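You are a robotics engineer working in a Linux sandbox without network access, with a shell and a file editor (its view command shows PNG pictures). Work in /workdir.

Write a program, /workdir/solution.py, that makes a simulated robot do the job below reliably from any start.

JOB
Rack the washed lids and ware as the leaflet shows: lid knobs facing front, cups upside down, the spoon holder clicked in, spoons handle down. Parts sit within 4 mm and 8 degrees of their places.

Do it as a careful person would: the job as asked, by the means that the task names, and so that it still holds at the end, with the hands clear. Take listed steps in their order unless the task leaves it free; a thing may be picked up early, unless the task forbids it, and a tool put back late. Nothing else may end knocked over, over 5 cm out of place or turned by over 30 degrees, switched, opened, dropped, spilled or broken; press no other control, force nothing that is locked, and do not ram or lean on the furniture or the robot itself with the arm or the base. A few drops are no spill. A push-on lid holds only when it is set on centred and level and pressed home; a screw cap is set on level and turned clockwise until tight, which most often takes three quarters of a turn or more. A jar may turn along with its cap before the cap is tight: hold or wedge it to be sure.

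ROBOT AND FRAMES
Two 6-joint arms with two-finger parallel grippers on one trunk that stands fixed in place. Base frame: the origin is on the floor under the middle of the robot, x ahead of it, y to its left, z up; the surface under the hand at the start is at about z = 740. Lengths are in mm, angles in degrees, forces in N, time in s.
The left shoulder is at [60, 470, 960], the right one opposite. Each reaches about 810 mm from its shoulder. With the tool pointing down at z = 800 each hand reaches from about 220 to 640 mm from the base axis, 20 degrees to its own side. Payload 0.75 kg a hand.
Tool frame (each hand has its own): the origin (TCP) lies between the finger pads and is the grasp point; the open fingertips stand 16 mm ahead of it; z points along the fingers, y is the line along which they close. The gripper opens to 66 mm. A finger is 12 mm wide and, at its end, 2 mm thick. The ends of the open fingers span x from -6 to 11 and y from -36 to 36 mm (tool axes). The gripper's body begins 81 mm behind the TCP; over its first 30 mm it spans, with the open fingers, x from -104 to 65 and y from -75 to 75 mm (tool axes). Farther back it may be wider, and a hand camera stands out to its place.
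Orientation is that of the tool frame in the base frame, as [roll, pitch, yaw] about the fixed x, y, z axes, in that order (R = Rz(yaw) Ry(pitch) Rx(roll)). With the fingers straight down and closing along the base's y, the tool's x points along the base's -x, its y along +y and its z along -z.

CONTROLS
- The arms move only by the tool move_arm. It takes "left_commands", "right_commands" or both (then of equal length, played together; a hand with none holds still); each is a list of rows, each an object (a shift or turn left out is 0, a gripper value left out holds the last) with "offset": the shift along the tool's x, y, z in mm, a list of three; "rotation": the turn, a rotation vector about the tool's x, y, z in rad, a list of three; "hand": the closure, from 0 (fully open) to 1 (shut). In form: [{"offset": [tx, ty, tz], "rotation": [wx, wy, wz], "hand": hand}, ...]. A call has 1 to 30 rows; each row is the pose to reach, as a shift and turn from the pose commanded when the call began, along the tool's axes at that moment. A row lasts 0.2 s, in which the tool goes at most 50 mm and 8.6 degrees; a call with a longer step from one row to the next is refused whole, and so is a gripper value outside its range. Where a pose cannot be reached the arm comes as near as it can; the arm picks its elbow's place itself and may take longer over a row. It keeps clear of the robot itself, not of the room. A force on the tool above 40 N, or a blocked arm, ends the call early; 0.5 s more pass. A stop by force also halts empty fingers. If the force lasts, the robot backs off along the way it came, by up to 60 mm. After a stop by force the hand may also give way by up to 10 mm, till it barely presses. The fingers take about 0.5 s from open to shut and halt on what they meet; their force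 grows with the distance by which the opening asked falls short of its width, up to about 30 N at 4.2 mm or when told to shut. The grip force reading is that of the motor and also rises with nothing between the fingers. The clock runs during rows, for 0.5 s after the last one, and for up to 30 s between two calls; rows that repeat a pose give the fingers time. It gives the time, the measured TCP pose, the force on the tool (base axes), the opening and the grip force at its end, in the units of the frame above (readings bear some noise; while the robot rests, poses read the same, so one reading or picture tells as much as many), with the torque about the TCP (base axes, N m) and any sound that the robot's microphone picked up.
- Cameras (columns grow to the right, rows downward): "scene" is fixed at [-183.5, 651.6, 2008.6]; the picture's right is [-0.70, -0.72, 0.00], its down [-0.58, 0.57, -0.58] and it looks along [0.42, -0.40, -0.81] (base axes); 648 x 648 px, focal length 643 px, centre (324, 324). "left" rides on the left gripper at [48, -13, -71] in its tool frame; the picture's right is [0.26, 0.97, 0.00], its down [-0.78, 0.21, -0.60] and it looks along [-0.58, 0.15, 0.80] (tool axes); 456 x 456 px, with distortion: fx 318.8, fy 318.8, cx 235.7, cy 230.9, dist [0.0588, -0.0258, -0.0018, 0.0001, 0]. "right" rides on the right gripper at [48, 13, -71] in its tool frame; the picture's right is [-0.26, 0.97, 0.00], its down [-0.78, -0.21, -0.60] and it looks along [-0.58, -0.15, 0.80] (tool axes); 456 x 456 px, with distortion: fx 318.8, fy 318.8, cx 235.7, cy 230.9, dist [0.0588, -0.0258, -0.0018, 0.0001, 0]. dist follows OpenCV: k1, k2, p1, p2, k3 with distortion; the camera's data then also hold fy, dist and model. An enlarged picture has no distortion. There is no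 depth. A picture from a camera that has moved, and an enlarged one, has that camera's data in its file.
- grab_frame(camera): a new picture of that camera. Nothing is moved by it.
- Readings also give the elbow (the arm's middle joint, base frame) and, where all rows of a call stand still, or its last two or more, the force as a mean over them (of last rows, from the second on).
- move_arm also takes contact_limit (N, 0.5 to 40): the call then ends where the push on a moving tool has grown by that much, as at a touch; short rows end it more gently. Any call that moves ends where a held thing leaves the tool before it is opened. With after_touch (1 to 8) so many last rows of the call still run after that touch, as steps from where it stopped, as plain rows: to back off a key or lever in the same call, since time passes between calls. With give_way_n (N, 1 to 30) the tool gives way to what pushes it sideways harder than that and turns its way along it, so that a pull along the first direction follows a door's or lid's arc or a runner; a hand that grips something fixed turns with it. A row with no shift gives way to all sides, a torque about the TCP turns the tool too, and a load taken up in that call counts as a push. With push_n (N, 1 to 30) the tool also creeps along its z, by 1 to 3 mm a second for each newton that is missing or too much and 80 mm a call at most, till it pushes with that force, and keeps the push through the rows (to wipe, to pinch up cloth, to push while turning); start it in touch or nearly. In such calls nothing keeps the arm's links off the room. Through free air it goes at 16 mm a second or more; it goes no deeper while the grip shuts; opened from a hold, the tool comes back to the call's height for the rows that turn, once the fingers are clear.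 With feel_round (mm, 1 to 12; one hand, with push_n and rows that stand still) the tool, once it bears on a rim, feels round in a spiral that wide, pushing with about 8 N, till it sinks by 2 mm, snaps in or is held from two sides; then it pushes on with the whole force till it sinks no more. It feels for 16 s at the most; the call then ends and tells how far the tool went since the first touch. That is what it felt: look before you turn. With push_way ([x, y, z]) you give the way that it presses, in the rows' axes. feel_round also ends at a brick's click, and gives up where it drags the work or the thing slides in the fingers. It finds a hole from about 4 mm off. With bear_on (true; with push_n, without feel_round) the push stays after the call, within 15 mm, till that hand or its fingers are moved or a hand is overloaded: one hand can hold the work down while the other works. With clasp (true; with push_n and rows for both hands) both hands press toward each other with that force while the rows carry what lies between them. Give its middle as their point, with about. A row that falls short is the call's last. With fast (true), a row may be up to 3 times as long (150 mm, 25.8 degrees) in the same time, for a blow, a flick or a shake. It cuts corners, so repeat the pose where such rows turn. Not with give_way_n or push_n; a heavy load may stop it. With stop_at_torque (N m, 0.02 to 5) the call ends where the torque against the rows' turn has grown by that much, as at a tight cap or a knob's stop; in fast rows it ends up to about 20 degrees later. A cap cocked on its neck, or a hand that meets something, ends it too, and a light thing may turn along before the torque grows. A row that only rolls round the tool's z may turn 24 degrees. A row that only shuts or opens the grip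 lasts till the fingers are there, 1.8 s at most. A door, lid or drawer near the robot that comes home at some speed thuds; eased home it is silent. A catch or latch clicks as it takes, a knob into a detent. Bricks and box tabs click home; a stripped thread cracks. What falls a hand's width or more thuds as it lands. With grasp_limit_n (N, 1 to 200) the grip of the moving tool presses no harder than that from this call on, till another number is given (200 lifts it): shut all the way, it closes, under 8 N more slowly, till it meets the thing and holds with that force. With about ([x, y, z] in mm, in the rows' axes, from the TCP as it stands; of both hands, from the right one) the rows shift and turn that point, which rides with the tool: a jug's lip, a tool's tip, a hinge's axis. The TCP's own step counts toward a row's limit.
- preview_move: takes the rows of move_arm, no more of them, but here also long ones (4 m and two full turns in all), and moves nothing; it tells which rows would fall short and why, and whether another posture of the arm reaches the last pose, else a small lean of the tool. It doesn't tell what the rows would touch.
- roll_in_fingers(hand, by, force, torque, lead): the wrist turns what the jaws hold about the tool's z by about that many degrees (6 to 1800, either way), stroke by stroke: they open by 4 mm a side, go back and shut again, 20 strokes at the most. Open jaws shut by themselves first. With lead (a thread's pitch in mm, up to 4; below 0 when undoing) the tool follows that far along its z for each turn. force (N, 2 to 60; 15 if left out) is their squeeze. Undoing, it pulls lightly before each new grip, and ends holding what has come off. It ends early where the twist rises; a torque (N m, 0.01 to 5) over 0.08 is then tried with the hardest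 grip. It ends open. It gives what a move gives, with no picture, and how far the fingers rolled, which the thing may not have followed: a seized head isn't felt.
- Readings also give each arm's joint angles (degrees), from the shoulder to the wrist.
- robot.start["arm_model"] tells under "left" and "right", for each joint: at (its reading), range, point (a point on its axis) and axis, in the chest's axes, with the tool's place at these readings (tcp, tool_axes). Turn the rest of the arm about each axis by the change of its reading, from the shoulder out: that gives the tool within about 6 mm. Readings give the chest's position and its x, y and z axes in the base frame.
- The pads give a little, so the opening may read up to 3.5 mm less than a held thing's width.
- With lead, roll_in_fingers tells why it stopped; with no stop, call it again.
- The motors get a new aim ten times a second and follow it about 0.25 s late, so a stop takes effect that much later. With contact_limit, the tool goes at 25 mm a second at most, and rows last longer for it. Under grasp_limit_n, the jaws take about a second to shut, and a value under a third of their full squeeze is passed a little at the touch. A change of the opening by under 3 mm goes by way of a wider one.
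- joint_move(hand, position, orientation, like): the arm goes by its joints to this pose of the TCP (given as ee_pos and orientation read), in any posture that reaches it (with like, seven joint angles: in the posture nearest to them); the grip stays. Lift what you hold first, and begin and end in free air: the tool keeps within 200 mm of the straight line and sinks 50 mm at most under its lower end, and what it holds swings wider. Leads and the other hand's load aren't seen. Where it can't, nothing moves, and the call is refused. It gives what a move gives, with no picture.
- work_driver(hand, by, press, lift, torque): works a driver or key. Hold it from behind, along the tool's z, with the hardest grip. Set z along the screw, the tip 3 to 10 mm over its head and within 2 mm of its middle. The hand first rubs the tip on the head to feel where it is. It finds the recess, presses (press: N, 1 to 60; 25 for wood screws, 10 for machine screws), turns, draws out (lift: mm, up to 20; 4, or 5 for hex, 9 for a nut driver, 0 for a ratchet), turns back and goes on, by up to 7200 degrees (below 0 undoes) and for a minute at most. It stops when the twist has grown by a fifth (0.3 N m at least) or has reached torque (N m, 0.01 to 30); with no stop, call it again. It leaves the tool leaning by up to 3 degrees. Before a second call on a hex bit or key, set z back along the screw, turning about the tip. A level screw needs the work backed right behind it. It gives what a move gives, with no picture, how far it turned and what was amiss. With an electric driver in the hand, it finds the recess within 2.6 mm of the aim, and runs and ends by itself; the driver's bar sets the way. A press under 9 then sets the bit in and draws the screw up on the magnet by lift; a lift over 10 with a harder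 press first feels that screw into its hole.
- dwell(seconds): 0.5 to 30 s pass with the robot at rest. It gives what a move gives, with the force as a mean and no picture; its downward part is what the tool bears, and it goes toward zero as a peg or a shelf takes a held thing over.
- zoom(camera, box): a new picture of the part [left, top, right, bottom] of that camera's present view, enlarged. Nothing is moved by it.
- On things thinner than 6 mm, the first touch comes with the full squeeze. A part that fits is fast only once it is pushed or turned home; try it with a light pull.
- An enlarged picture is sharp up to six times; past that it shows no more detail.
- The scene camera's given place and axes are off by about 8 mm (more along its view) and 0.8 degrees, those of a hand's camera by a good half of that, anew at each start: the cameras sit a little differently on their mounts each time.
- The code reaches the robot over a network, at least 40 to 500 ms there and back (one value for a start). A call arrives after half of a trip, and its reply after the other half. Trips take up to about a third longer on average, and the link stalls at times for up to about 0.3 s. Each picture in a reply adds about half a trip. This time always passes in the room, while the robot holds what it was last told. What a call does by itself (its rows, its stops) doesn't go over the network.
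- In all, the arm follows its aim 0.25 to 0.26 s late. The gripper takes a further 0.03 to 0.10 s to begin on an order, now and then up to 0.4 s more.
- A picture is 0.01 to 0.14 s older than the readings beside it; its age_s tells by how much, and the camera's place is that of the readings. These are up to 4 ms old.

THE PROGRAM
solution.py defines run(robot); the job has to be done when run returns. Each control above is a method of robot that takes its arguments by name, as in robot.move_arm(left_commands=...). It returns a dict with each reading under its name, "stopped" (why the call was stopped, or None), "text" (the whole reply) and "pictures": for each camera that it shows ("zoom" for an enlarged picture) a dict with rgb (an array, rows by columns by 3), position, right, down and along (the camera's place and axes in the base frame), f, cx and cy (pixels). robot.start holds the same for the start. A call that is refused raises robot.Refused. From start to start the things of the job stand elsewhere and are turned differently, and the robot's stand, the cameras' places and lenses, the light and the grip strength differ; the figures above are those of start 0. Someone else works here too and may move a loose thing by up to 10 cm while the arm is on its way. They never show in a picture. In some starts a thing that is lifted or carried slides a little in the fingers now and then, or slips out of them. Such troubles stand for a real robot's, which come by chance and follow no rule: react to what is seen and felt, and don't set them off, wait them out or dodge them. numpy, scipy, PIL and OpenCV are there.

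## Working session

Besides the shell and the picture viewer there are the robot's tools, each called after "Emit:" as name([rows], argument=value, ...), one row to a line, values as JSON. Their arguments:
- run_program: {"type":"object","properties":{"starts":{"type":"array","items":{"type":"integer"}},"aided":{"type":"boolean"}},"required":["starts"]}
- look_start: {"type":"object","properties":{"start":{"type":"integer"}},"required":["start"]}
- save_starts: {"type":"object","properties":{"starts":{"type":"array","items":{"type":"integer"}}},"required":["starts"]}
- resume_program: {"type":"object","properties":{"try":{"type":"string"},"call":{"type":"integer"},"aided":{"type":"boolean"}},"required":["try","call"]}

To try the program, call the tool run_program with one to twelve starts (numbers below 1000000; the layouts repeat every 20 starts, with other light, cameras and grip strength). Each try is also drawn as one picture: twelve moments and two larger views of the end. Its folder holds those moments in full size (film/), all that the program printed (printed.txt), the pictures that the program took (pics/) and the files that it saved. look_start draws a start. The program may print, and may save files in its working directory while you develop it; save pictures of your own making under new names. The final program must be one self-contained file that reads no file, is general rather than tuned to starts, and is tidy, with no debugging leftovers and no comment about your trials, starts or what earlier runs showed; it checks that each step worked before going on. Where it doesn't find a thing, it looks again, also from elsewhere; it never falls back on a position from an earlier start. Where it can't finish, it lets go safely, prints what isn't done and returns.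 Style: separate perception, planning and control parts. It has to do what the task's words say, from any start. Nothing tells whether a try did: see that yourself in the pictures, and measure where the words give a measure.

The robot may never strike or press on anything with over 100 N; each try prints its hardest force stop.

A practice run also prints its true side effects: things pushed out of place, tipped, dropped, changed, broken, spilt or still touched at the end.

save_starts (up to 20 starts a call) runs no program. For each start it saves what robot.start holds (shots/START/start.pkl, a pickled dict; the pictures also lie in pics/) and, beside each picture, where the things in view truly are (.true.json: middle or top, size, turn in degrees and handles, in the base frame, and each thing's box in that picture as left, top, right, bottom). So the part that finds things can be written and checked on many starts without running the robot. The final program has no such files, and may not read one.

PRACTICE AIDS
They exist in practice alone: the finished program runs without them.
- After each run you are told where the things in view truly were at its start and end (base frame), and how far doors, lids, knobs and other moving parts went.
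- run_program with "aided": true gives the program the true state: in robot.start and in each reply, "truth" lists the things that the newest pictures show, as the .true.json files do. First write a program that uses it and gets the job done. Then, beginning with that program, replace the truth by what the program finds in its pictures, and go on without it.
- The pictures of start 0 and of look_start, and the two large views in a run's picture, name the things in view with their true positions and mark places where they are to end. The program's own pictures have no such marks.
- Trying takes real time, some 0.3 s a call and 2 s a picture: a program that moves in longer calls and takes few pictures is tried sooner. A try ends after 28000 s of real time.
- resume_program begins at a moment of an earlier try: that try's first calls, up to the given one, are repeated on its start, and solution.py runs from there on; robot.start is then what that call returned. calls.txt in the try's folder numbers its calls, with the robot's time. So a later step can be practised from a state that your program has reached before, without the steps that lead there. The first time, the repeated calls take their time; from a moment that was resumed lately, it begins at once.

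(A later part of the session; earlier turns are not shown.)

Emit:
run_program(starts=[2,65,9,31,15,38], aided=true)

```text
start 2: the program ran to its end; ended at 234 s after 81 calls; force stops 0; side effects: none; picture: runs/010_start2/film.png
truly, at the start (base frame, mm): draining rack middle [521.0, 45.0, 786.0], turned -92.0 degrees; side plate middle [649.0, -283.0, 752.0], turned -90.0 degrees; large pot lid middle [671.0, 377.0, 771.0], turned -91.0 degrees; medium pot lid middle [483.0, 371.0, 770.0], turned -91.0 degrees; small pot lid middle [476.0, 539.0, 769.0], turned -91.0 degrees; tea tumbler middle [721.0, 514.0, 786.0], turned -91.0 degrees; tea tumbler middle [651.0, 561.0, 786.0], turned -91.0 degrees; tea tumbler middle [580.0, 507.0, 786.0], turned -91.0 degrees; chutney bowl middle [456.0, -442.0, 761.0], turned 72.0 degrees; chutney bowl middle [327.0, -239.0, 757.0], turned 151.0 degrees; dessert spoon middle [413.0, -270.0, 754.0], turned -90.0 degrees; dessert spoon middle [456.0, -270.0, 754.0], turned -90.0 degrees; dessert spoon middle [499.0, -270.0, 754.0], turned -90.0 degrees; dessert spoon middle [542.0, -270.0, 754.0], turned -90.0 degrees; spoon holder middle [653.0, -449.0, 777.0], turned 0.0 degrees; orange tray middle [563.0, -349.0, 747.0], turned -90.0 degrees
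truly, at the end (base frame, mm): draining rack middle [521.0, 45.0, 786.0], turned -92.0 degrees; side plate middle [649.0, -283.0, 752.0], turned -90.0 degrees; large pot lid middle [671.0, 377.0, 771.0], turned -91.0 degrees; medium pot lid middle [483.0, 371.0, 770.0], turned -91.0 degrees; small pot lid middle [476.0, 539.0, 769.0], turned -91.0 degrees; tea tumbler middle [721.0, 514.0, 786.0], turned -91.0 degrees; tea tumbler middle [651.0, 561.0, 786.0], turned -91.0 degrees; tea tumbler middle [580.0, 507.0, 786.0], turned -91.0 degrees; chutney bowl middle [456.0, -442.0, 761.0], turned 72.0 degrees; chutney bowl middle [327.0, -239.0, 757.0], turned 151.0 degrees; dessert spoon middle [413.0, -270.0, 754.0], turned -90.0 degrees; dessert spoon middle [456.0, -270.0, 754.0], turned -90.0 degrees; dessert spoon middle [499.0, -270.0, 754.0], turned -90.0 degrees; dessert spoon middle [542.0, -270.0, 754.0], turned -90.0 degrees; spoon holder middle [653.0, -449.0, 777.0], turned 0.0 degrees
rack [505.24  32.56   0.  ] -0.7270552956301216 0.8280542986425339 1
sup [0.83 0.86 0.86 0.84 0.86 0.74 0.85 0.83 0.83 0.85 0.83 0.85 0.82 0.81 0.81 0.81 0.84 0.79 0.84]
mis [1.42 0.51 0.91 2.21 3.38 1.85 2.65 1.55 1.65 0.88 1.9  0.87 0.97 0.78 1.21 0.95 1.58 1.06]
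rack [525.03  38.94   0.  ] -2.9393352729360878 [-0.73  0.02  0.38]
sd [0.19 0.17 0.31 0.19 0.19 0.42]
scene 0.8805429864253393 1.0
cpu 11.689967037

start 65: the program ran to its end; ended at 235 s after 77 calls; force stops 0; side effects: none; picture: runs/010_start65/film.png
truly, at the start (base frame, mm): draining rack middle [512.0, -3.0, 786.0], turned -89.0 degrees; side plate middle [636.0, -319.0, 752.0], turned -90.0 degrees; large pot lid middle [623.0, 326.0, 771.0], turned -92.0 degrees; medium pot lid middle [435.0, 324.0, 770.0], turned -92.0 degrees; small pot lid middle [432.0, 492.0, 769.0], turned -92.0 degrees; tea tumbler middle [802.0, 376.0, 782.0], turned -80.0 degrees; tea tumbler middle [655.0, 513.0, 786.0], turned 167.0 degrees; tea tumbler middle [577.0, 593.0, 782.0], turned 177.0 degrees; chutney bowl middle [412.0, -431.0, 761.0], turned -148.0 degrees; chutney bowl middle [406.0, -610.0, 757.0], turned -97.0 degrees; dessert spoon middle [400.0, -306.0, 754.0], turned -90.0 degrees; dessert spoon middle [443.0, -306.0, 754.0], turned -90.0 degrees; dessert spoon middle [486.0, -306.0, 754.0], turned -90.0 degrees; dessert spoon middle [529.0, -306.0, 754.0], turned -90.0 degrees; spoon holder middle [640.0, -485.0, 777.0], turned 0.0 degrees; orange tray middle [550.0, -385.0, 747.0], turned -90.0 degrees
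truly, at the end (base frame, mm): draining rack middle [512.0, -3.0, 786.0], turned -89.0 degrees; side plate middle [636.0, -319.0, 752.0], turned -90.0 degrees; large pot lid middle [623.0, 326.0, 771.0], turned -92.0 degrees; medium pot lid middle [435.0, 324.0, 770.0], turned -92.0 degrees; small pot lid middle [432.0, 492.0, 769.0], turned -92.0 degrees; tea tumbler middle [802.0, 376.0, 782.0], turned -80.0 degrees; tea tumbler middle [655.0, 513.0, 786.0], turned 167.0 degrees; tea tumbler middle [577.0, 593.0, 782.0], turned 177.0 degrees; chutney bowl middle [412.0, -431.0, 761.0], turned -148.0 degrees; chutney bowl middle [406.0, -610.0, 757.0], turned -97.0 degrees; dessert spoon middle [400.0, -306.0, 754.0], turned -90.0 degrees; dessert spoon middle [443.0, -306.0, 754.0], turned -90.0 degrees; dessert spoon middle [486.0, -306.0, 754.0], turned -90.0 degrees; dessert spoon middle [529.0, -306.0, 754.0], turned -90.0 degrees; spoon holder middle [640.0, -485.0, 777.0], turned 0.0 degrees; blue glass cloth middle [431.0, 677.0, 760.0], its own corners [[472.0, 615.0, 753.0], [401.0, 653.0, 741.0], [393.0, 718.0, 741.0], [487.0, 690.0, 757.0]], 21% lying open
rack [506.1    4.37   0.  ] -0.7021660518220875 0.8463611859838275 1
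sup [0.85 0.79 0.81 0.76 0.77 0.79 0.81 0.76 0.77 0.76 0.79 0.81 0.78 0.75 0.75 0.77 0.77 0.84 0.8 ]
mis [1.65 2.45 0.98 2.4  1.97 1.94 2.04 1.74 1.11 1.93 1.05 1.46 1.66 1.02 1.4  1.52 1.1  0.81]
rack [509.49   3.35   0.  ] 1.3642835787114296 [1.21 0.15 0.55]
sd [0.2  0.2  0.35 0.17 0.2  0.31]
scene 0.8831985624438454 1.0
cpu 11.917936145

start 9: the program ran to its end; ended at 221 s after 77 calls; force stops 0; side effects: none; picture: runs/010_start9/film.png
truly, at the start (base frame, mm): draining rack middle [520.0, 52.0, 786.0], turned -91.0 degrees; side plate middle [617.0, -298.0, 752.0], turned -88.0 degrees; large pot lid middle [619.0, 381.0, 771.0], turned -91.0 degrees; medium pot lid middle [431.0, 376.0, 770.0], turned -91.0 degrees; small pot lid middle [425.0, 544.0, 769.0], turned -91.0 degrees; tea tumbler middle [808.0, 485.0, 782.0], turned 37.0 degrees; tea tumbler middle [648.0, 579.0, 786.0], turned -3.0 degrees; tea tumbler middle [529.0, 511.0, 786.0], turned -91.0 degrees; chutney bowl middle [396.0, -446.0, 761.0], turned 158.0 degrees; chutney bowl middle [483.0, -439.0, 761.0], turned -89.0 degrees; dessert spoon middle [381.0, -294.0, 754.0], turned -88.0 degrees; dessert spoon middle [424.0, -293.0, 754.0], turned -88.0 degrees; dessert spoon middle [467.0, -291.0, 754.0], turned -88.0 degrees; dessert spoon middle [510.0, -289.0, 754.0], turned -88.0 degrees; spoon holder middle [628.0, -464.0, 777.0], turned 2.0 degrees; red tray middle [533.0, 451.0, 745.0], turned -91.0 degrees
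truly, at the end (base frame, mm): draining rack middle [520.0, 52.0, 786.0], turned -91.0 degrees; side plate middle [617.0, -298.0, 752.0], turned -88.0 degrees; large pot lid middle [619.0, 381.0, 771.0], turned -91.0 degrees; medium pot lid middle [431.0, 376.0, 770.0], turned -91.0 degrees; small pot lid middle [425.0, 544.0, 769.0], turned -91.0 degrees; tea tumbler middle [808.0, 485.0, 782.0], turned 37.0 degrees; tea tumbler middle [648.0, 579.0, 786.0], turned -3.0 degrees; tea tumbler middle [529.0, 511.0, 786.0], turned -91.0 degrees; chutney bowl middle [396.0, -446.0, 761.0], turned 158.0 degrees; chutney bowl middle [483.0, -439.0, 761.0], turned -89.0 degrees; dessert spoon middle [381.0, -294.0, 754.0], turned -88.0 degrees; dessert spoon middle [424.0, -293.0, 754.0], turned -88.0 degrees; dessert spoon middle [467.0, -291.0, 754.0], turned -88.0 degrees; dessert spoon middle [510.0, -289.0, 754.0], turned -88.0 degrees; spoon holder middle [628.0, -464.0, 777.0], turned 2.0 degrees; blue glass cloth middle [431.0, 727.0, 760.0], its own corners [[472.0, 665.0, 753.0], [401.0, 703.0, 741.0], [393.0, 768.0, 741.0], [487.0, 740.0, 757.0]], 21% lying open
rack [520.3  38.5   0. ] -0.7052822825478152 0.8234758871701547 1
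sup [0.82 0.8  0.79 0.8  0.86 0.82 0.82 0.82 0.77 0.8  0.83 0.83 0.8  0.78 0.8  0.76 0.77 0.84 0.77]
mis [1.44 1.29 1.62 1.64 0.96 1.53 1.69 1.28 1.11 0.77 1.65 1.36 1.01 0.98 2.01 2.73 1.06 2.14]
rack [516.97  53.43   0.  ] -1.174531251057938 [0.55 0.02 0.13]
sd [0.18 0.18 0.29 0.19 0.19 0.43]
scene 0.8453139217470428 1.0
cpu 11.785699726

start 31: the program ran to its end; ended at 230 s after 76 calls; force stops 0; side effects: none; picture: runs/010_start31/film.png
truly, at the start (base frame, mm): draining rack middle [521.0, -32.0, 786.0], turned -89.0 degrees; side plate middle [636.0, -369.0, 752.0], turned -90.0 degrees; large pot lid middle [623.0, 289.0, 771.0], turned -91.0 degrees; medium pot lid middle [434.0, 282.0, 770.0], turned -91.0 degrees; small pot lid middle [427.0, 450.0, 769.0], turned -91.0 degrees; tea tumbler middle [672.0, 426.0, 786.0], turned -91.0 degrees; tea tumbler middle [602.0, 472.0, 786.0], turned -91.0 degrees; tea tumbler middle [531.0, 418.0, 786.0], turned -91.0 degrees; chutney bowl middle [576.0, -660.0, 757.0], turned 166.0 degrees; chutney bowl middle [497.0, -475.0, 761.0], turned 95.0 degrees; dessert spoon middle [400.0, -356.0, 754.0], turned -90.0 degrees; dessert spoon middle [443.0, -356.0, 754.0], turned -90.0 degrees; dessert spoon middle [486.0, -356.0, 754.0], turned -90.0 degrees; dessert spoon middle [529.0, -356.0, 754.0], turned -90.0 degrees; spoon holder middle [657.0, -553.0, 777.0], turned -21.0 degrees; red tray middle [536.0, 358.0, 745.0], turned -91.0 degrees
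truly, at the end (base frame, mm): draining rack middle [521.0, -32.0, 786.0], turned -89.0 degrees; side plate middle [636.0, -369.0, 752.0], turned -90.0 degrees; large pot lid middle [623.0, 289.0, 771.0], turned -91.0 degrees; medium pot lid middle [434.0, 282.0, 770.0], turned -91.0 degrees; small pot lid middle [427.0, 450.0, 769.0], turned -91.0 degrees; tea tumbler middle [672.0, 426.0, 786.0], turned -91.0 degrees; tea tumbler middle [602.0, 472.0, 786.0], turned -91.0 degrees; tea tumbler middle [531.0, 418.0, 786.0], turned -91.0 degrees; chutney bowl middle [576.0, -660.0, 757.0], turned 166.0 degrees; chutney bowl middle [497.0, -475.0, 761.0], turned 95.0 degrees; dessert spoon middle [400.0, -356.0, 754.0], turned -90.0 degrees; dessert spoon middle [443.0, -356.0, 754.0], turned -90.0 degrees; dessert spoon middle [486.0, -356.0, 754.0], turned -90.0 degrees; dessert spoon middle [529.0, -356.0, 754.0], turned -90.0 degrees; spoon holder middle [657.0, -553.0, 777.0], turned -21.0 degrees; blue glass cloth middle [431.0, 627.0, 760.0], its own corners [[472.0, 565.0, 753.0], [401.0, 603.0, 741.0], [393.0, 668.0, 741.0], [487.0, 640.0, 757.0]], 21% lying open
rack [525.42 -59.08   0.  ] -0.24418909889631235 0.8448430493273542 1
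sup [0.84 0.79 0.82 0.81 0.8  0.8  0.84 0.83 0.8  0.8  0.76 0.82 0.75 0.78 0.74 0.79 0.83 0.77 0.77]
mis [1.55 1.76 2.63 0.72 1.53 1.71 1.12 1.43 1.46 1.12 1.63 1.15 0.74 1.35 1.29 1.12 0.97 1.03]
rack [522.94 -33.9    0.  ] 0.7179173501305015 [-0.4  -0.06 -0.19]
sd [0.18 0.18 0.37 0.19 0.2  0.32]
scene 0.8775877587758776 0.9964125560538116
cpu 11.449735221

start 15: the program ran to its end; ended at 213 s after 73 calls; force stops 0; side effects: none; picture: runs/010_start15/film.png
truly, at the start (base frame, mm): draining rack middle [509.0, -199.0, 786.0], turned -87.0 degrees; side plate middle [657.0, -549.0, 752.0], turned -95.0 degrees; large pot lid middle [638.0, 117.0, 771.0], turned -90.0 degrees; medium pot lid middle [450.0, 107.0, 770.0], turned -90.0 degrees; small pot lid middle [440.0, 275.0, 769.0], turned -90.0 degrees; tea tumbler middle [696.0, 271.0, 786.0], turned -7.0 degrees; tea tumbler middle [659.0, 384.0, 782.0], turned -87.0 degrees; tea tumbler middle [545.0, 245.0, 786.0], turned -90.0 degrees; chutney bowl middle [463.0, -728.0, 761.0], turned 147.0 degrees; chutney bowl middle [340.0, -627.0, 757.0], turned -15.0 degrees; dessert spoon middle [423.0, -513.0, 754.0], turned -95.0 degrees; dessert spoon middle [466.0, -517.0, 754.0], turned -95.0 degrees; dessert spoon middle [509.0, -521.0, 754.0], turned -95.0 degrees; dessert spoon middle [552.0, -525.0, 754.0], turned -95.0 degrees; spoon holder middle [645.0, -714.0, 777.0], turned -5.0 degrees; red tray middle [550.0, 185.0, 745.0], turned -90.0 degrees
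truly, at the end (base frame, mm): draining rack middle [509.0, -199.0, 786.0], turned -87.0 degrees; side plate middle [657.0, -549.0, 752.0], turned -95.0 degrees; large pot lid middle [638.0, 117.0, 771.0], turned -90.0 degrees; medium pot lid middle [450.0, 107.0, 770.0], turned -90.0 degrees; small pot lid middle [440.0, 275.0, 769.0], turned -90.0 degrees; tea tumbler middle [696.0, 271.0, 786.0], turned -7.0 degrees; tea tumbler middle [659.0, 384.0, 782.0], turned -87.0 degrees; tea tumbler middle [545.0, 245.0, 786.0], turned -90.0 degrees; chutney bowl middle [463.0, -728.0, 761.0], turned 147.0 degrees; chutney bowl middle [340.0, -627.0, 757.0], turned -15.0 degrees; dessert spoon middle [423.0, -513.0, 754.0], turned -95.0 degrees; dessert spoon middle [466.0, -517.0, 754.0], turned -95.0 degrees; dessert spoon middle [509.0, -521.0, 754.0], turned -95.0 degrees; dessert spoon middle [552.0, -525.0, 754.0], turned -95.0 degrees; spoon holder middle [645.0, -714.0, 777.0], turned -5.0 degrees; blue glass cloth middle [431.0, 477.0, 760.0], its own corners [[472.0, 415.0, 753.0], [401.0, 453.0, 741.0], [393.0, 518.0, 741.0], [487.0, 490.0, 757.0]], 21% lying open
rack [ 519.57 -209.9     0.  ] 2.20453430895672 0.8412844036697248 1
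sup [0.84 0.8  0.85 0.81 0.8  0.85 0.83 0.8  0.79 0.79 0.82 0.82 0.89 0.77 0.78 0.81 0.85 0.84 0.82]
mis [1.42 1.3  1.8  2.09 0.85 0.95 2.08 0.84 1.02 1.01 2.37 1.61 1.23 1.   0.94 2.38 1.79 0.73]
rack [ 512.79 -197.53    0.  ] 2.548471664895608 [0.35 0.04 0.43]
sd [0.21 0.18 0.46 0.16 0.18 0.3 ]
scene 0.8555657773689053 0.9981634527089073
cpu 11.227738888

start 38: the program ran to its end; ended at 224 s after 80 calls; force stops 0; side effects: none; picture: runs/010_start38/film.png
truly, at the start (base frame, mm): draining rack middle [457.0, -138.0, 786.0], turned -87.0 degrees; side plate middle [596.0, -478.0, 752.0], turned -89.0 degrees; large pot lid middle [593.0, 179.0, 771.0], turned -94.0 degrees; medium pot lid middle [405.0, 183.0, 770.0], turned -94.0 degrees; small pot lid middle [407.0, 351.0, 769.0], turned -94.0 degrees; tea tumbler middle [650.0, 313.0, 786.0], turned -94.0 degrees; tea tumbler middle [584.0, 363.0, 786.0], turned -94.0 degrees; tea tumbler middle [510.0, 313.0, 786.0], turned -94.0 degrees; chutney bowl middle [273.0, -632.0, 757.0], turned -150.0 degrees; chutney bowl middle [393.0, -624.0, 761.0], turned -79.0 degrees; dessert spoon middle [360.0, -469.0, 754.0], turned -89.0 degrees; dessert spoon middle [403.0, -468.0, 754.0], turned -89.0 degrees; dessert spoon middle [446.0, -468.0, 754.0], turned -89.0 degrees; dessert spoon middle [489.0, -467.0, 754.0], turned -89.0 degrees; spoon holder middle [615.0, -658.0, 777.0], turned 154.0 degrees; orange tray middle [511.0, -546.0, 747.0], turned -89.0 degrees
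truly, at the end (base frame, mm): draining rack middle [457.0, -138.0, 786.0], turned -87.0 degrees; side plate middle [596.0, -478.0, 752.0], turned -89.0 degrees; large pot lid middle [593.0, 179.0, 771.0], turned -94.0 degrees; medium pot lid middle [405.0, 183.0, 770.0], turned -94.0 degrees; small pot lid middle [407.0, 351.0, 769.0], turned -94.0 degrees; tea tumbler middle [650.0, 313.0, 786.0], turned -94.0 degrees; tea tumbler middle [584.0, 363.0, 786.0], turned -94.0 degrees; tea tumbler middle [510.0, 313.0, 786.0], turned -94.0 degrees; chutney bowl middle [273.0, -632.0, 757.0], turned -150.0 degrees; chutney bowl middle [393.0, -624.0, 761.0], turned -79.0 degrees; dessert spoon middle [360.0, -469.0, 754.0], turned -89.0 degrees; dessert spoon middle [403.0, -468.0, 754.0], turned -89.0 degrees; dessert spoon middle [446.0, -468.0, 754.0], turned -89.0 degrees; dessert spoon middle [489.0, -467.0, 754.0], turned -89.0 degrees; spoon holder middle [615.0, -658.0, 777.0], turned 154.0 degrees; blue glass cloth middle [381.0, 527.0, 760.0], its own corners [[422.0, 465.0, 753.0], [351.0, 503.0, 741.0], [343.0, 568.0, 741.0], [437.0, 540.0, 757.0]], 21% lying open
rack [ 465.32 -114.06    0.  ] 3.456846779673784 0.8266666666666667 1
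sup [0.83 0.76 0.85 0.8  0.81 0.82 0.81 0.8  0.8  0.85 0.82 0.86 0.79 0.82 0.81 0.85 0.83 0.82 0.79]
mis [1.54 1.66 1.69 1.37 1.91 4.84 1.29 1.92 1.81 2.43 1.56 1.02 1.03 1.73 1.3  1.39 1.49 1.11]
rack [ 455.66 -141.16    0.  ] 2.1375579011054917 [-0.26  0.09 -0.23]
sd [0.19 0.2  0.37 0.18 0.22 0.37]
scene 0.8597122302158273 0.9884444444444445
cpu 11.619792697
```

```bash
ls /workdir/runs /workdir/runs/009_start0
```

```text
/workdir/runs:
002_start1
003_start0
004_start0
005_start0
005_start15
005_start2
006_start0
007_start0
008_start0
009_start0
010_start15
010_start2
010_start31
010_start38
010_start65
010_start9

/workdir/runs/009_start0:
calls.txt
film
film.png
log.pkl
pics
printed.txt
solution.py
```

```bash
cd /workdir; ls dev dev/src runs; wc -l dev/src/*.py
```

```text
dev:
C0.pkl
C15.pkl
C2.pkl
base0.py
base1.py
build.sh
cal.pkl
dbg.py
dv.py
e1.py
e2.py
f1.py
f2.py
f3.py
k1.pkl
k1.py
k2.py
kin.py
lib.py
logm.py
m1.py
m2.py
mont.py
p1.py
p2.py
p3.py
p4.py
p5.py
p6.py
rk0.py
rk1.pkl
rk1.py
rk2.pkl
rk2.py
rk3.pkl
rk3.py
src
t1.py
vlib.py

dev/src:
10_geometry.py
20_robot.py
30_things.py
40_perception.py
50_planning.py
60_control.py
70_job.py

runs:
002_start1
003_start0
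004_start0
005_start0
005_start15
005_start2
006_start0
007_start0
008_start0
009_start0
010_start15
010_start2
010_start31
010_start38
010_start65
010_start9
  210 dev/src/10_geometry.py
  121 dev/src/20_robot.py
  183 dev/src/30_things.py
  292 dev/src/40_perception.py
  185 dev/src/50_planning.py
  153 dev/src/60_control.py
  125 dev/src/70_job.py
 1269 total
```

```bash
cd /workdir/dev; cat src/00*.py 2>/dev/null; cat src/10_geometry.py src/20_robot.py
```

```text
"""Racks a plate, three lids, a spoon holder, four spoons, three tumblers and two bowls as the leaflet shows.

Parts of this file: geometry, measures, perception, planning, control, and the job itself.
Lengths are in mm, angles in degrees unless a name says otherwise; poses are 4 x 4 matrices.
"""
import itertools
import math

import cv2
import numpy as np
from scipy import ndimage
from scipy.sparse import csgraph
from scipy.spatial.transform import Rotation

# ======================================================================================================================
# Geometry
# ======================================================================================================================

EX, EY, EZ = np.eye(3)
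DEG = math.pi / 180
norm = np.linalg.norm


def unit(v):
    v = np.asarray(v, float)
    return v / np.maximum(norm(v, axis=-1, keepdims=True), 1e-9)


def shift(x=0.0, y=0.0, z=0.0):
    pose = np.eye(4)
    pose[:3, 3] = x, y, z
    return pose


def turn(axis, angle):
    """Rotation about the axis 0, 1 or 2; an array of angles gives an array of poses."""
    angle = np.asarray(angle, float) * DEG
    i, j = (axis + 1) % 3, (axis + 2) % 3
    pose = np.zeros(angle.shape + (4, 4))
    pose[..., axis, axis] = pose[..., 3, 3] = 1
    pose[..., i, i] = pose[..., j, j] = np.cos(angle)
    pose[..., j, i] = np.sin(angle)
    pose[..., i, j] = -pose[..., j, i]
    return pose


def rot_x(angle):
    return turn(0, angle)


def rot_y(angle):
    return turn(1, angle)


def rot_z(angle):
    return turn(2, angle)


def frame(origin, z, x=None):
    """The pose at origin whose z is the given one and whose x is nearest to the given one."""
    z = unit(z)
    if x is None:
        x = EX if abs(z[0]) < 0.9 else EY
    y = unit(np.cross(z, x))
    pose = shift(*origin)
    pose[:3, :3] = np.c_[np.cross(y, z), y, z]
    return pose


def inverse(pose):
    out = np.zeros_like(pose)
    out[..., :3, :3] = np.swapaxes(pose[..., :3, :3], -1, -2)
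    out[..., :3, 3] = -np.einsum("...ij,...j->...i", out[..., :3, :3], pose[..., :3, 3])
    out[..., 3, 3] = 1
    return out


def apply(pose, points):
    """Points (n, 3) under one pose or under each of many; a single point (3,) under one pose."""
    points = np.asarray(points, float)
    if points.ndim == 1:
        return pose[..., :3, :3] @ points + pose[..., :3, 3]
    return points @ np.swapaxes(pose[..., :3, :3], -1, -2) + pose[..., None, :3, 3]


def from_twist(twist):
    """Pose from [shift, rotation vector in degrees]."""
    twist = np.asarray(twist, float)
    pose = np.zeros(twist.shape[:-1] + (4, 4))
    pose[..., :3, :3] = Rotation.from_rotvec(twist[..., 3:] * DEG).as_matrix()
    pose[..., :3, 3] = twist[..., :3]
    pose[..., 3, 3] = 1
    return pose


def to_twist(pose):
    return np.concatenate([pose[..., :3, 3], Rotation.from_matrix(pose[..., :3, :3]).as_rotvec() / DEG], -1)


def between(a, b, share):
    """The pose that share of the straight way from a to b."""
    return a @ from_twist(np.multiply.outer(share, to_twist(inverse(a) @ b)))


def angle_between(a, b):
    return math.acos(np.clip(unit(a) @ unit(b), -1, 1)) / DEG


def heading(pose):
    return math.atan2(pose[1, 0], pose[0, 0]) / DEG


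def circle(count):
    angle = (np.arange(count) + 0.5) * 2 * math.pi / count
    return np.c_[np.cos(angle), np.sin(angle), np.zeros(count)]


def grid(*ranges):
    return np.array(list(itertools.product(*ranges)), float)


class Solids:
    """A set of boxes and cylinders, for distances and lines of sight. A cylinder's axis is its own z."""

    def __init__(self, poses=(), halves=(), rounds=()):
        self.poses = np.reshape(poses, (-1, 4, 4))
        self.halves = np.reshape(halves, (-1, 3))
        self.rounds = np.array(rounds, bool)

    @staticmethod
    def box(corner, opposite):
        corner, opposite = np.array(corner, float), np.array(opposite, float)
        return Solids(shift(*(corner + opposite) / 2), abs(opposite - corner) / 2, [False])

    @staticmethod
    def rod(start, end, radius):
        start, end = np.array(start, float), np.array(end, float)
        return Solids(frame((start + end) / 2, end - start), [radius, radius, norm(end - start) / 2], [True])

    @staticmethod
    def disc(radius, low, high):
        return Solids.rod([0, 0, low], [0, 0, high], radius)

    @staticmethod
    def join(parts):
        parts = [Solids(), *parts]
        return Solids(*(np.concatenate([getattr(p, key) for p in parts]) for key in ("poses", "halves", "rounds")))

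    def __add__(self, other):
        return Solids.join([self, other])

    def moved(self, pose):
        return Solids(pose @ self.poses, self.halves, self.rounds)

    def grown(self, by):
        return Solids(self.poses, np.maximum(self.halves + by, 0.01), self.rounds)

    def only(self, chosen):
        return Solids(self.poses[chosen], self.halves[chosen], self.rounds[chosen])

    def _local(self, points):
        return (points[None] - self.poses[:, None, :3, 3]) @ self.poses[:, :3, :3]

    def distances(self, points):
        """Signed distance of each point from each solid, as (solids, points)."""
        local = abs(self._local(points))
        local[self.rounds, :, 0] = np.hypot(local[self.rounds, :, 0], local[self.rounds, :, 1])
        local[self.rounds, :, 1] = -1e6
        local -= self.halves[:, None]
        return norm(np.maximum(local, 0), axis=2) + np.minimum(local.max(2), 0)

    def gap(self, balls, far=60.0):
        """The least distance, at most far, from balls given as rows [x, y, z, radius]."""
        if not len(balls) or not len(self.rounds):
            return far
        middle = (balls[:, :3].min(0) + balls[:, :3].max(0)) / 2
        extent = (norm(balls[:, :3] - middle, axis=1) + balls[:, 3]).max()
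        near = self.only(self.distances(middle[None])[:, 0] < extent + far)
        return float((near.distances(balls[:, :3]) - balls[:, 3]).min(initial=far))

    def hide(self, eye, points):
        """Which of the points are hidden from the eye."""
        if not len(points) or not len(self.rounds):
            return np.zeros(len(points), bool)
        start = self._local(eye[None])
        way = self._local(points) - start
        way[abs(way) < 1e-9] = 1e-9
        first, second = (-self.halves[:, None] - start) / way, (self.halves[:, None] - start) / way
        enter, leave = np.minimum(first, second).max(2), np.maximum(first, second).min(2)
        a = (way[..., :2] ** 2).sum(2)
        b = (way[..., :2] * start[..., :2]).sum(2)
        root = b * b - a * ((start[..., :2] ** 2).sum(2) - self.halves[:, :1] ** 2)
        half = np.sqrt(np.maximum(root, 0))
        rounds = self.rounds[:, None]
        enter = np.where(rounds, np.maximum(enter, (-b - half) / a), enter)
        leave = np.where(rounds, np.minimum(leave, (-b + half) / a), leave)
        return ((enter < leave) & (enter < 1) & (leave > 0)).any(0)


def ball_chain(start, end, first_radius, last_radius, count):
    share = np.linspace(0, 1, count)[:, None]
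    return (1 - share) * np.r_[start, first_radius] + share * np.r_[end, last_radius]


def ball_ring(radius, height, ball, count):
    return np.c_[circle(count) * radius + [0, 0, height], np.full(count, ball)]


def move_balls(pose, balls):
    return np.c_[apply(pose, balls[:, :3]), balls[:, 3]]


# ======================================================================================================================
# Measures of the robot
# ======================================================================================================================

SIDES = ("left", "right")
MIRROR = {"left": -1, "right": 1}
DOWN = rot_y(180)
JOINT_LOW = np.array([-175.0, -104, 2, -175, -105, -175])
JOINT_HIGH = np.array([175.0, 70, 178, 175, 126, 175])
JOINT_AXES = (2, 1, 1, 0, 1, 0)
UPPER_ARM, ELBOW_OFFSET, FOREARM, HAND_LENGTH = 300.0, 59.55, 300.0, 200.0
LINKS = [np.eye(4), np.eye(4), shift(ELBOW_OFFSET, 0, UPPER_ARM) @ rot_y(-90), shift(200), shift(100), shift(70)]
FLANGE_TO_TOOL = shift(130) @ rot_y(90)
LINK_MASSES = [(1, 0.79, (20, 0, 260)), (2, 0.32, (105, 0, 0)), (3, 0.41, (51, 0, 0)), (4, 0.115, (47, 0, 10)),
               (5, 0.59, (66, 0, 14))]
FULL_OPENING = 66.0
FINGERTIP = 16.0


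def shoulder_pose(side):
    return shift(60, -470 * MIRROR[side], 960)


def camera_mount(side):
    """A hand camera's nominal pose in the tool frame."""
    sign = MIRROR[side]
    return frame([48.0, 12.7 * sign, -70.7], [-0.5767, -0.1528 * sign, 0.8026], [-0.2561 * sign, 0.9666, 0])


def link_poses(joints):
    """Poses of the six links and the tool in the shoulder's frame, as (..., 7, 4, 4)."""
    joints = np.asarray(joints, float)
    poses, pose = [], np.eye(4)
    for i, (link, axis) in enumerate(zip(LINKS, JOINT_AXES)):
        pose = pose @ link @ turn(axis, joints[..., i])
        poses.append(pose)
    return np.stack(poses + [pose @ FLANGE_TO_TOOL], -3)


def tool_pose(joints):
    return link_poses(joints)[..., 6, :, :]


def solve_joints(pose):
    """Both wrist postures (..., 2, 6) that give a tool pose in the shoulder's frame; NaN where it is out of reach."""
    wrist = pose[..., :3, 3] - HAND_LENGTH * pose[..., :3, 2]
    out = np.hypot(wrist[..., 0], wrist[..., 1])
    span = np.hypot(out, wrist[..., 2])
    upper, bend = math.hypot(UPPER_ARM, ELBOW_OFFSET), math.atan2(ELBOW_OFFSET, UPPER_ARM) / DEG
    span = np.where((span > 30) & (span < upper + FOREARM), span, np.nan)
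    waist = np.arctan2(wrist[..., 1], wrist[..., 0]) / DEG
    rise = np.arctan2(wrist[..., 2], out) + np.arccos((upper ** 2 + span ** 2 - FOREARM ** 2) / (2 * upper * span))
    shoulder = 90 - bend - rise / DEG
    elbow = 180 + bend - np.arccos((upper ** 2 + FOREARM ** 2 - span ** 2) / (2 * upper * FOREARM)) / DEG
    rest = rot_y(90 - shoulder - elbow) @ rot_z(-waist) @ pose @ rot_y(-90)
    return np.stack([np.stack([waist, shoulder, elbow,
                               np.arctan2(sign * rest[..., 1, 0], -sign * rest[..., 2, 0]) / DEG,
                               sign * np.arccos(np.clip(rest[..., 0, 0], -1, 1)) / DEG,
                               np.arctan2(sign * rest[..., 0, 1], sign * rest[..., 0, 2]) / DEG], -1)
                     for sign in (1, -1)], -2)


def nearest_joints(pose, near):
    """The posture for a pose that is nearest to the given one, its rolls unwrapped towards it."""
    options = near + (solve_joints(pose) - near + 180) % 360 - 180
    return options[np.argmin(np.nan_to_num(abs(options - near).sum(1), nan=1e9))]


def gravity_torques(joints):
    """What the arm's own weight puts on each joint, in N m."""
    poses = link_poses(joints)
    torques = np.zeros(6)
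    for link, mass, centre in LINK_MASSES:
        levers = (apply(poses[link], centre) - poses[:link + 1, :3, 3]) / 1000
        axes = poses[np.arange(link + 1), :3, JOINT_AXES[:link + 1]]
        torques[:link + 1] += (np.cross(levers, [0, 0, -9.81 * mass]) * axes).sum(1)
    return torques


def finger_struts(opening):
    """Each finger is a wedge-shaped frame of two struts. Gives their tips, middles and roots in the tool frame."""
    return [np.array([[tip, sign * (opening / 2 + 1.3), 14.0], [middle, sign * (opening / 2 + 7), -10],
                      [root, sign * (opening / 2 + 16), -52]])
            for sign in (-1, 1) for tip, middle, root in ((-1.0, -7.0, -18.0), (6.0, 12.0, 26.0))]


def finger_balls(opening):
    parts = []
    for tip, middle, root in finger_struts(opening):
        parts += [ball_chain(tip, middle, 2.0, 5.5, 7)[:-1], ball_chain(middle, root, 5.5, 10.0, 6)]
    side = opening / 2 + 15
    return np.vstack(parts + [np.c_[grid([-10, 16], [-side, side], [-68]), np.full(4, 13)]])


def hand_balls(side):
    """The gripper without its fingers: rail, motor, bracket and camera."""
    return np.vstack([np.c_[grid([-10, 14], np.linspace(-60, 60, 7), [-92]), np.full(14, 19)],
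                      np.c_[grid([-21, 25], [-69, 69], [-83, -101]), np.full(8, 9)],
                      ball_chain([0, 0, -120], [0, 0, -200], 35, 36, 4), [[-48, 0, -120, 20]],
                      np.c_[grid([-91, -72], [-9, 9], [-110, -126]), np.full(8, 18)],
                      ball_chain([32, 13 * MIRROR[side], -85], [55, 13 * MIRROR[side], -81], 10, 14, 2)])


def hand_solids(opening):
    """The gripper as something that blocks the view, in the tool frame."""
    parts = [Solids.box([-28, -76, -108], [32, 76, -76]), Solids.box([-108, -23, -140], [-40, 23, -95]),
             Solids.rod([0, 0, -108], [0, 0, -200], 35)]
    for tip, middle, root in finger_struts(opening):
        parts += [Solids.rod(tip + 3 * EZ, (tip + middle) / 2, 4.5), Solids.rod((tip + middle) / 2, middle, 7),
                  Solids.rod(middle, (middle + root) / 2, 9.5), Solids.rod((middle + root) / 2, root - 12 * EZ, 12)]
    return Solids.join(parts)


def limb_ends(links):
    """Upper arm, elbow and forearm as (start, end, radius), from the link poses."""
    bend = apply(links[1], [0, 0, UPPER_ARM])
    points = links[:, :3, 3]
    return [(points[1], bend, 40), (bend, points[2], 50), (points[2], apply(links[2], [240, 0, 0]), 42),
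            (apply(links[2], [200, 0, 0]), apply(links[3], [125, 0, 0]), 46)]
```

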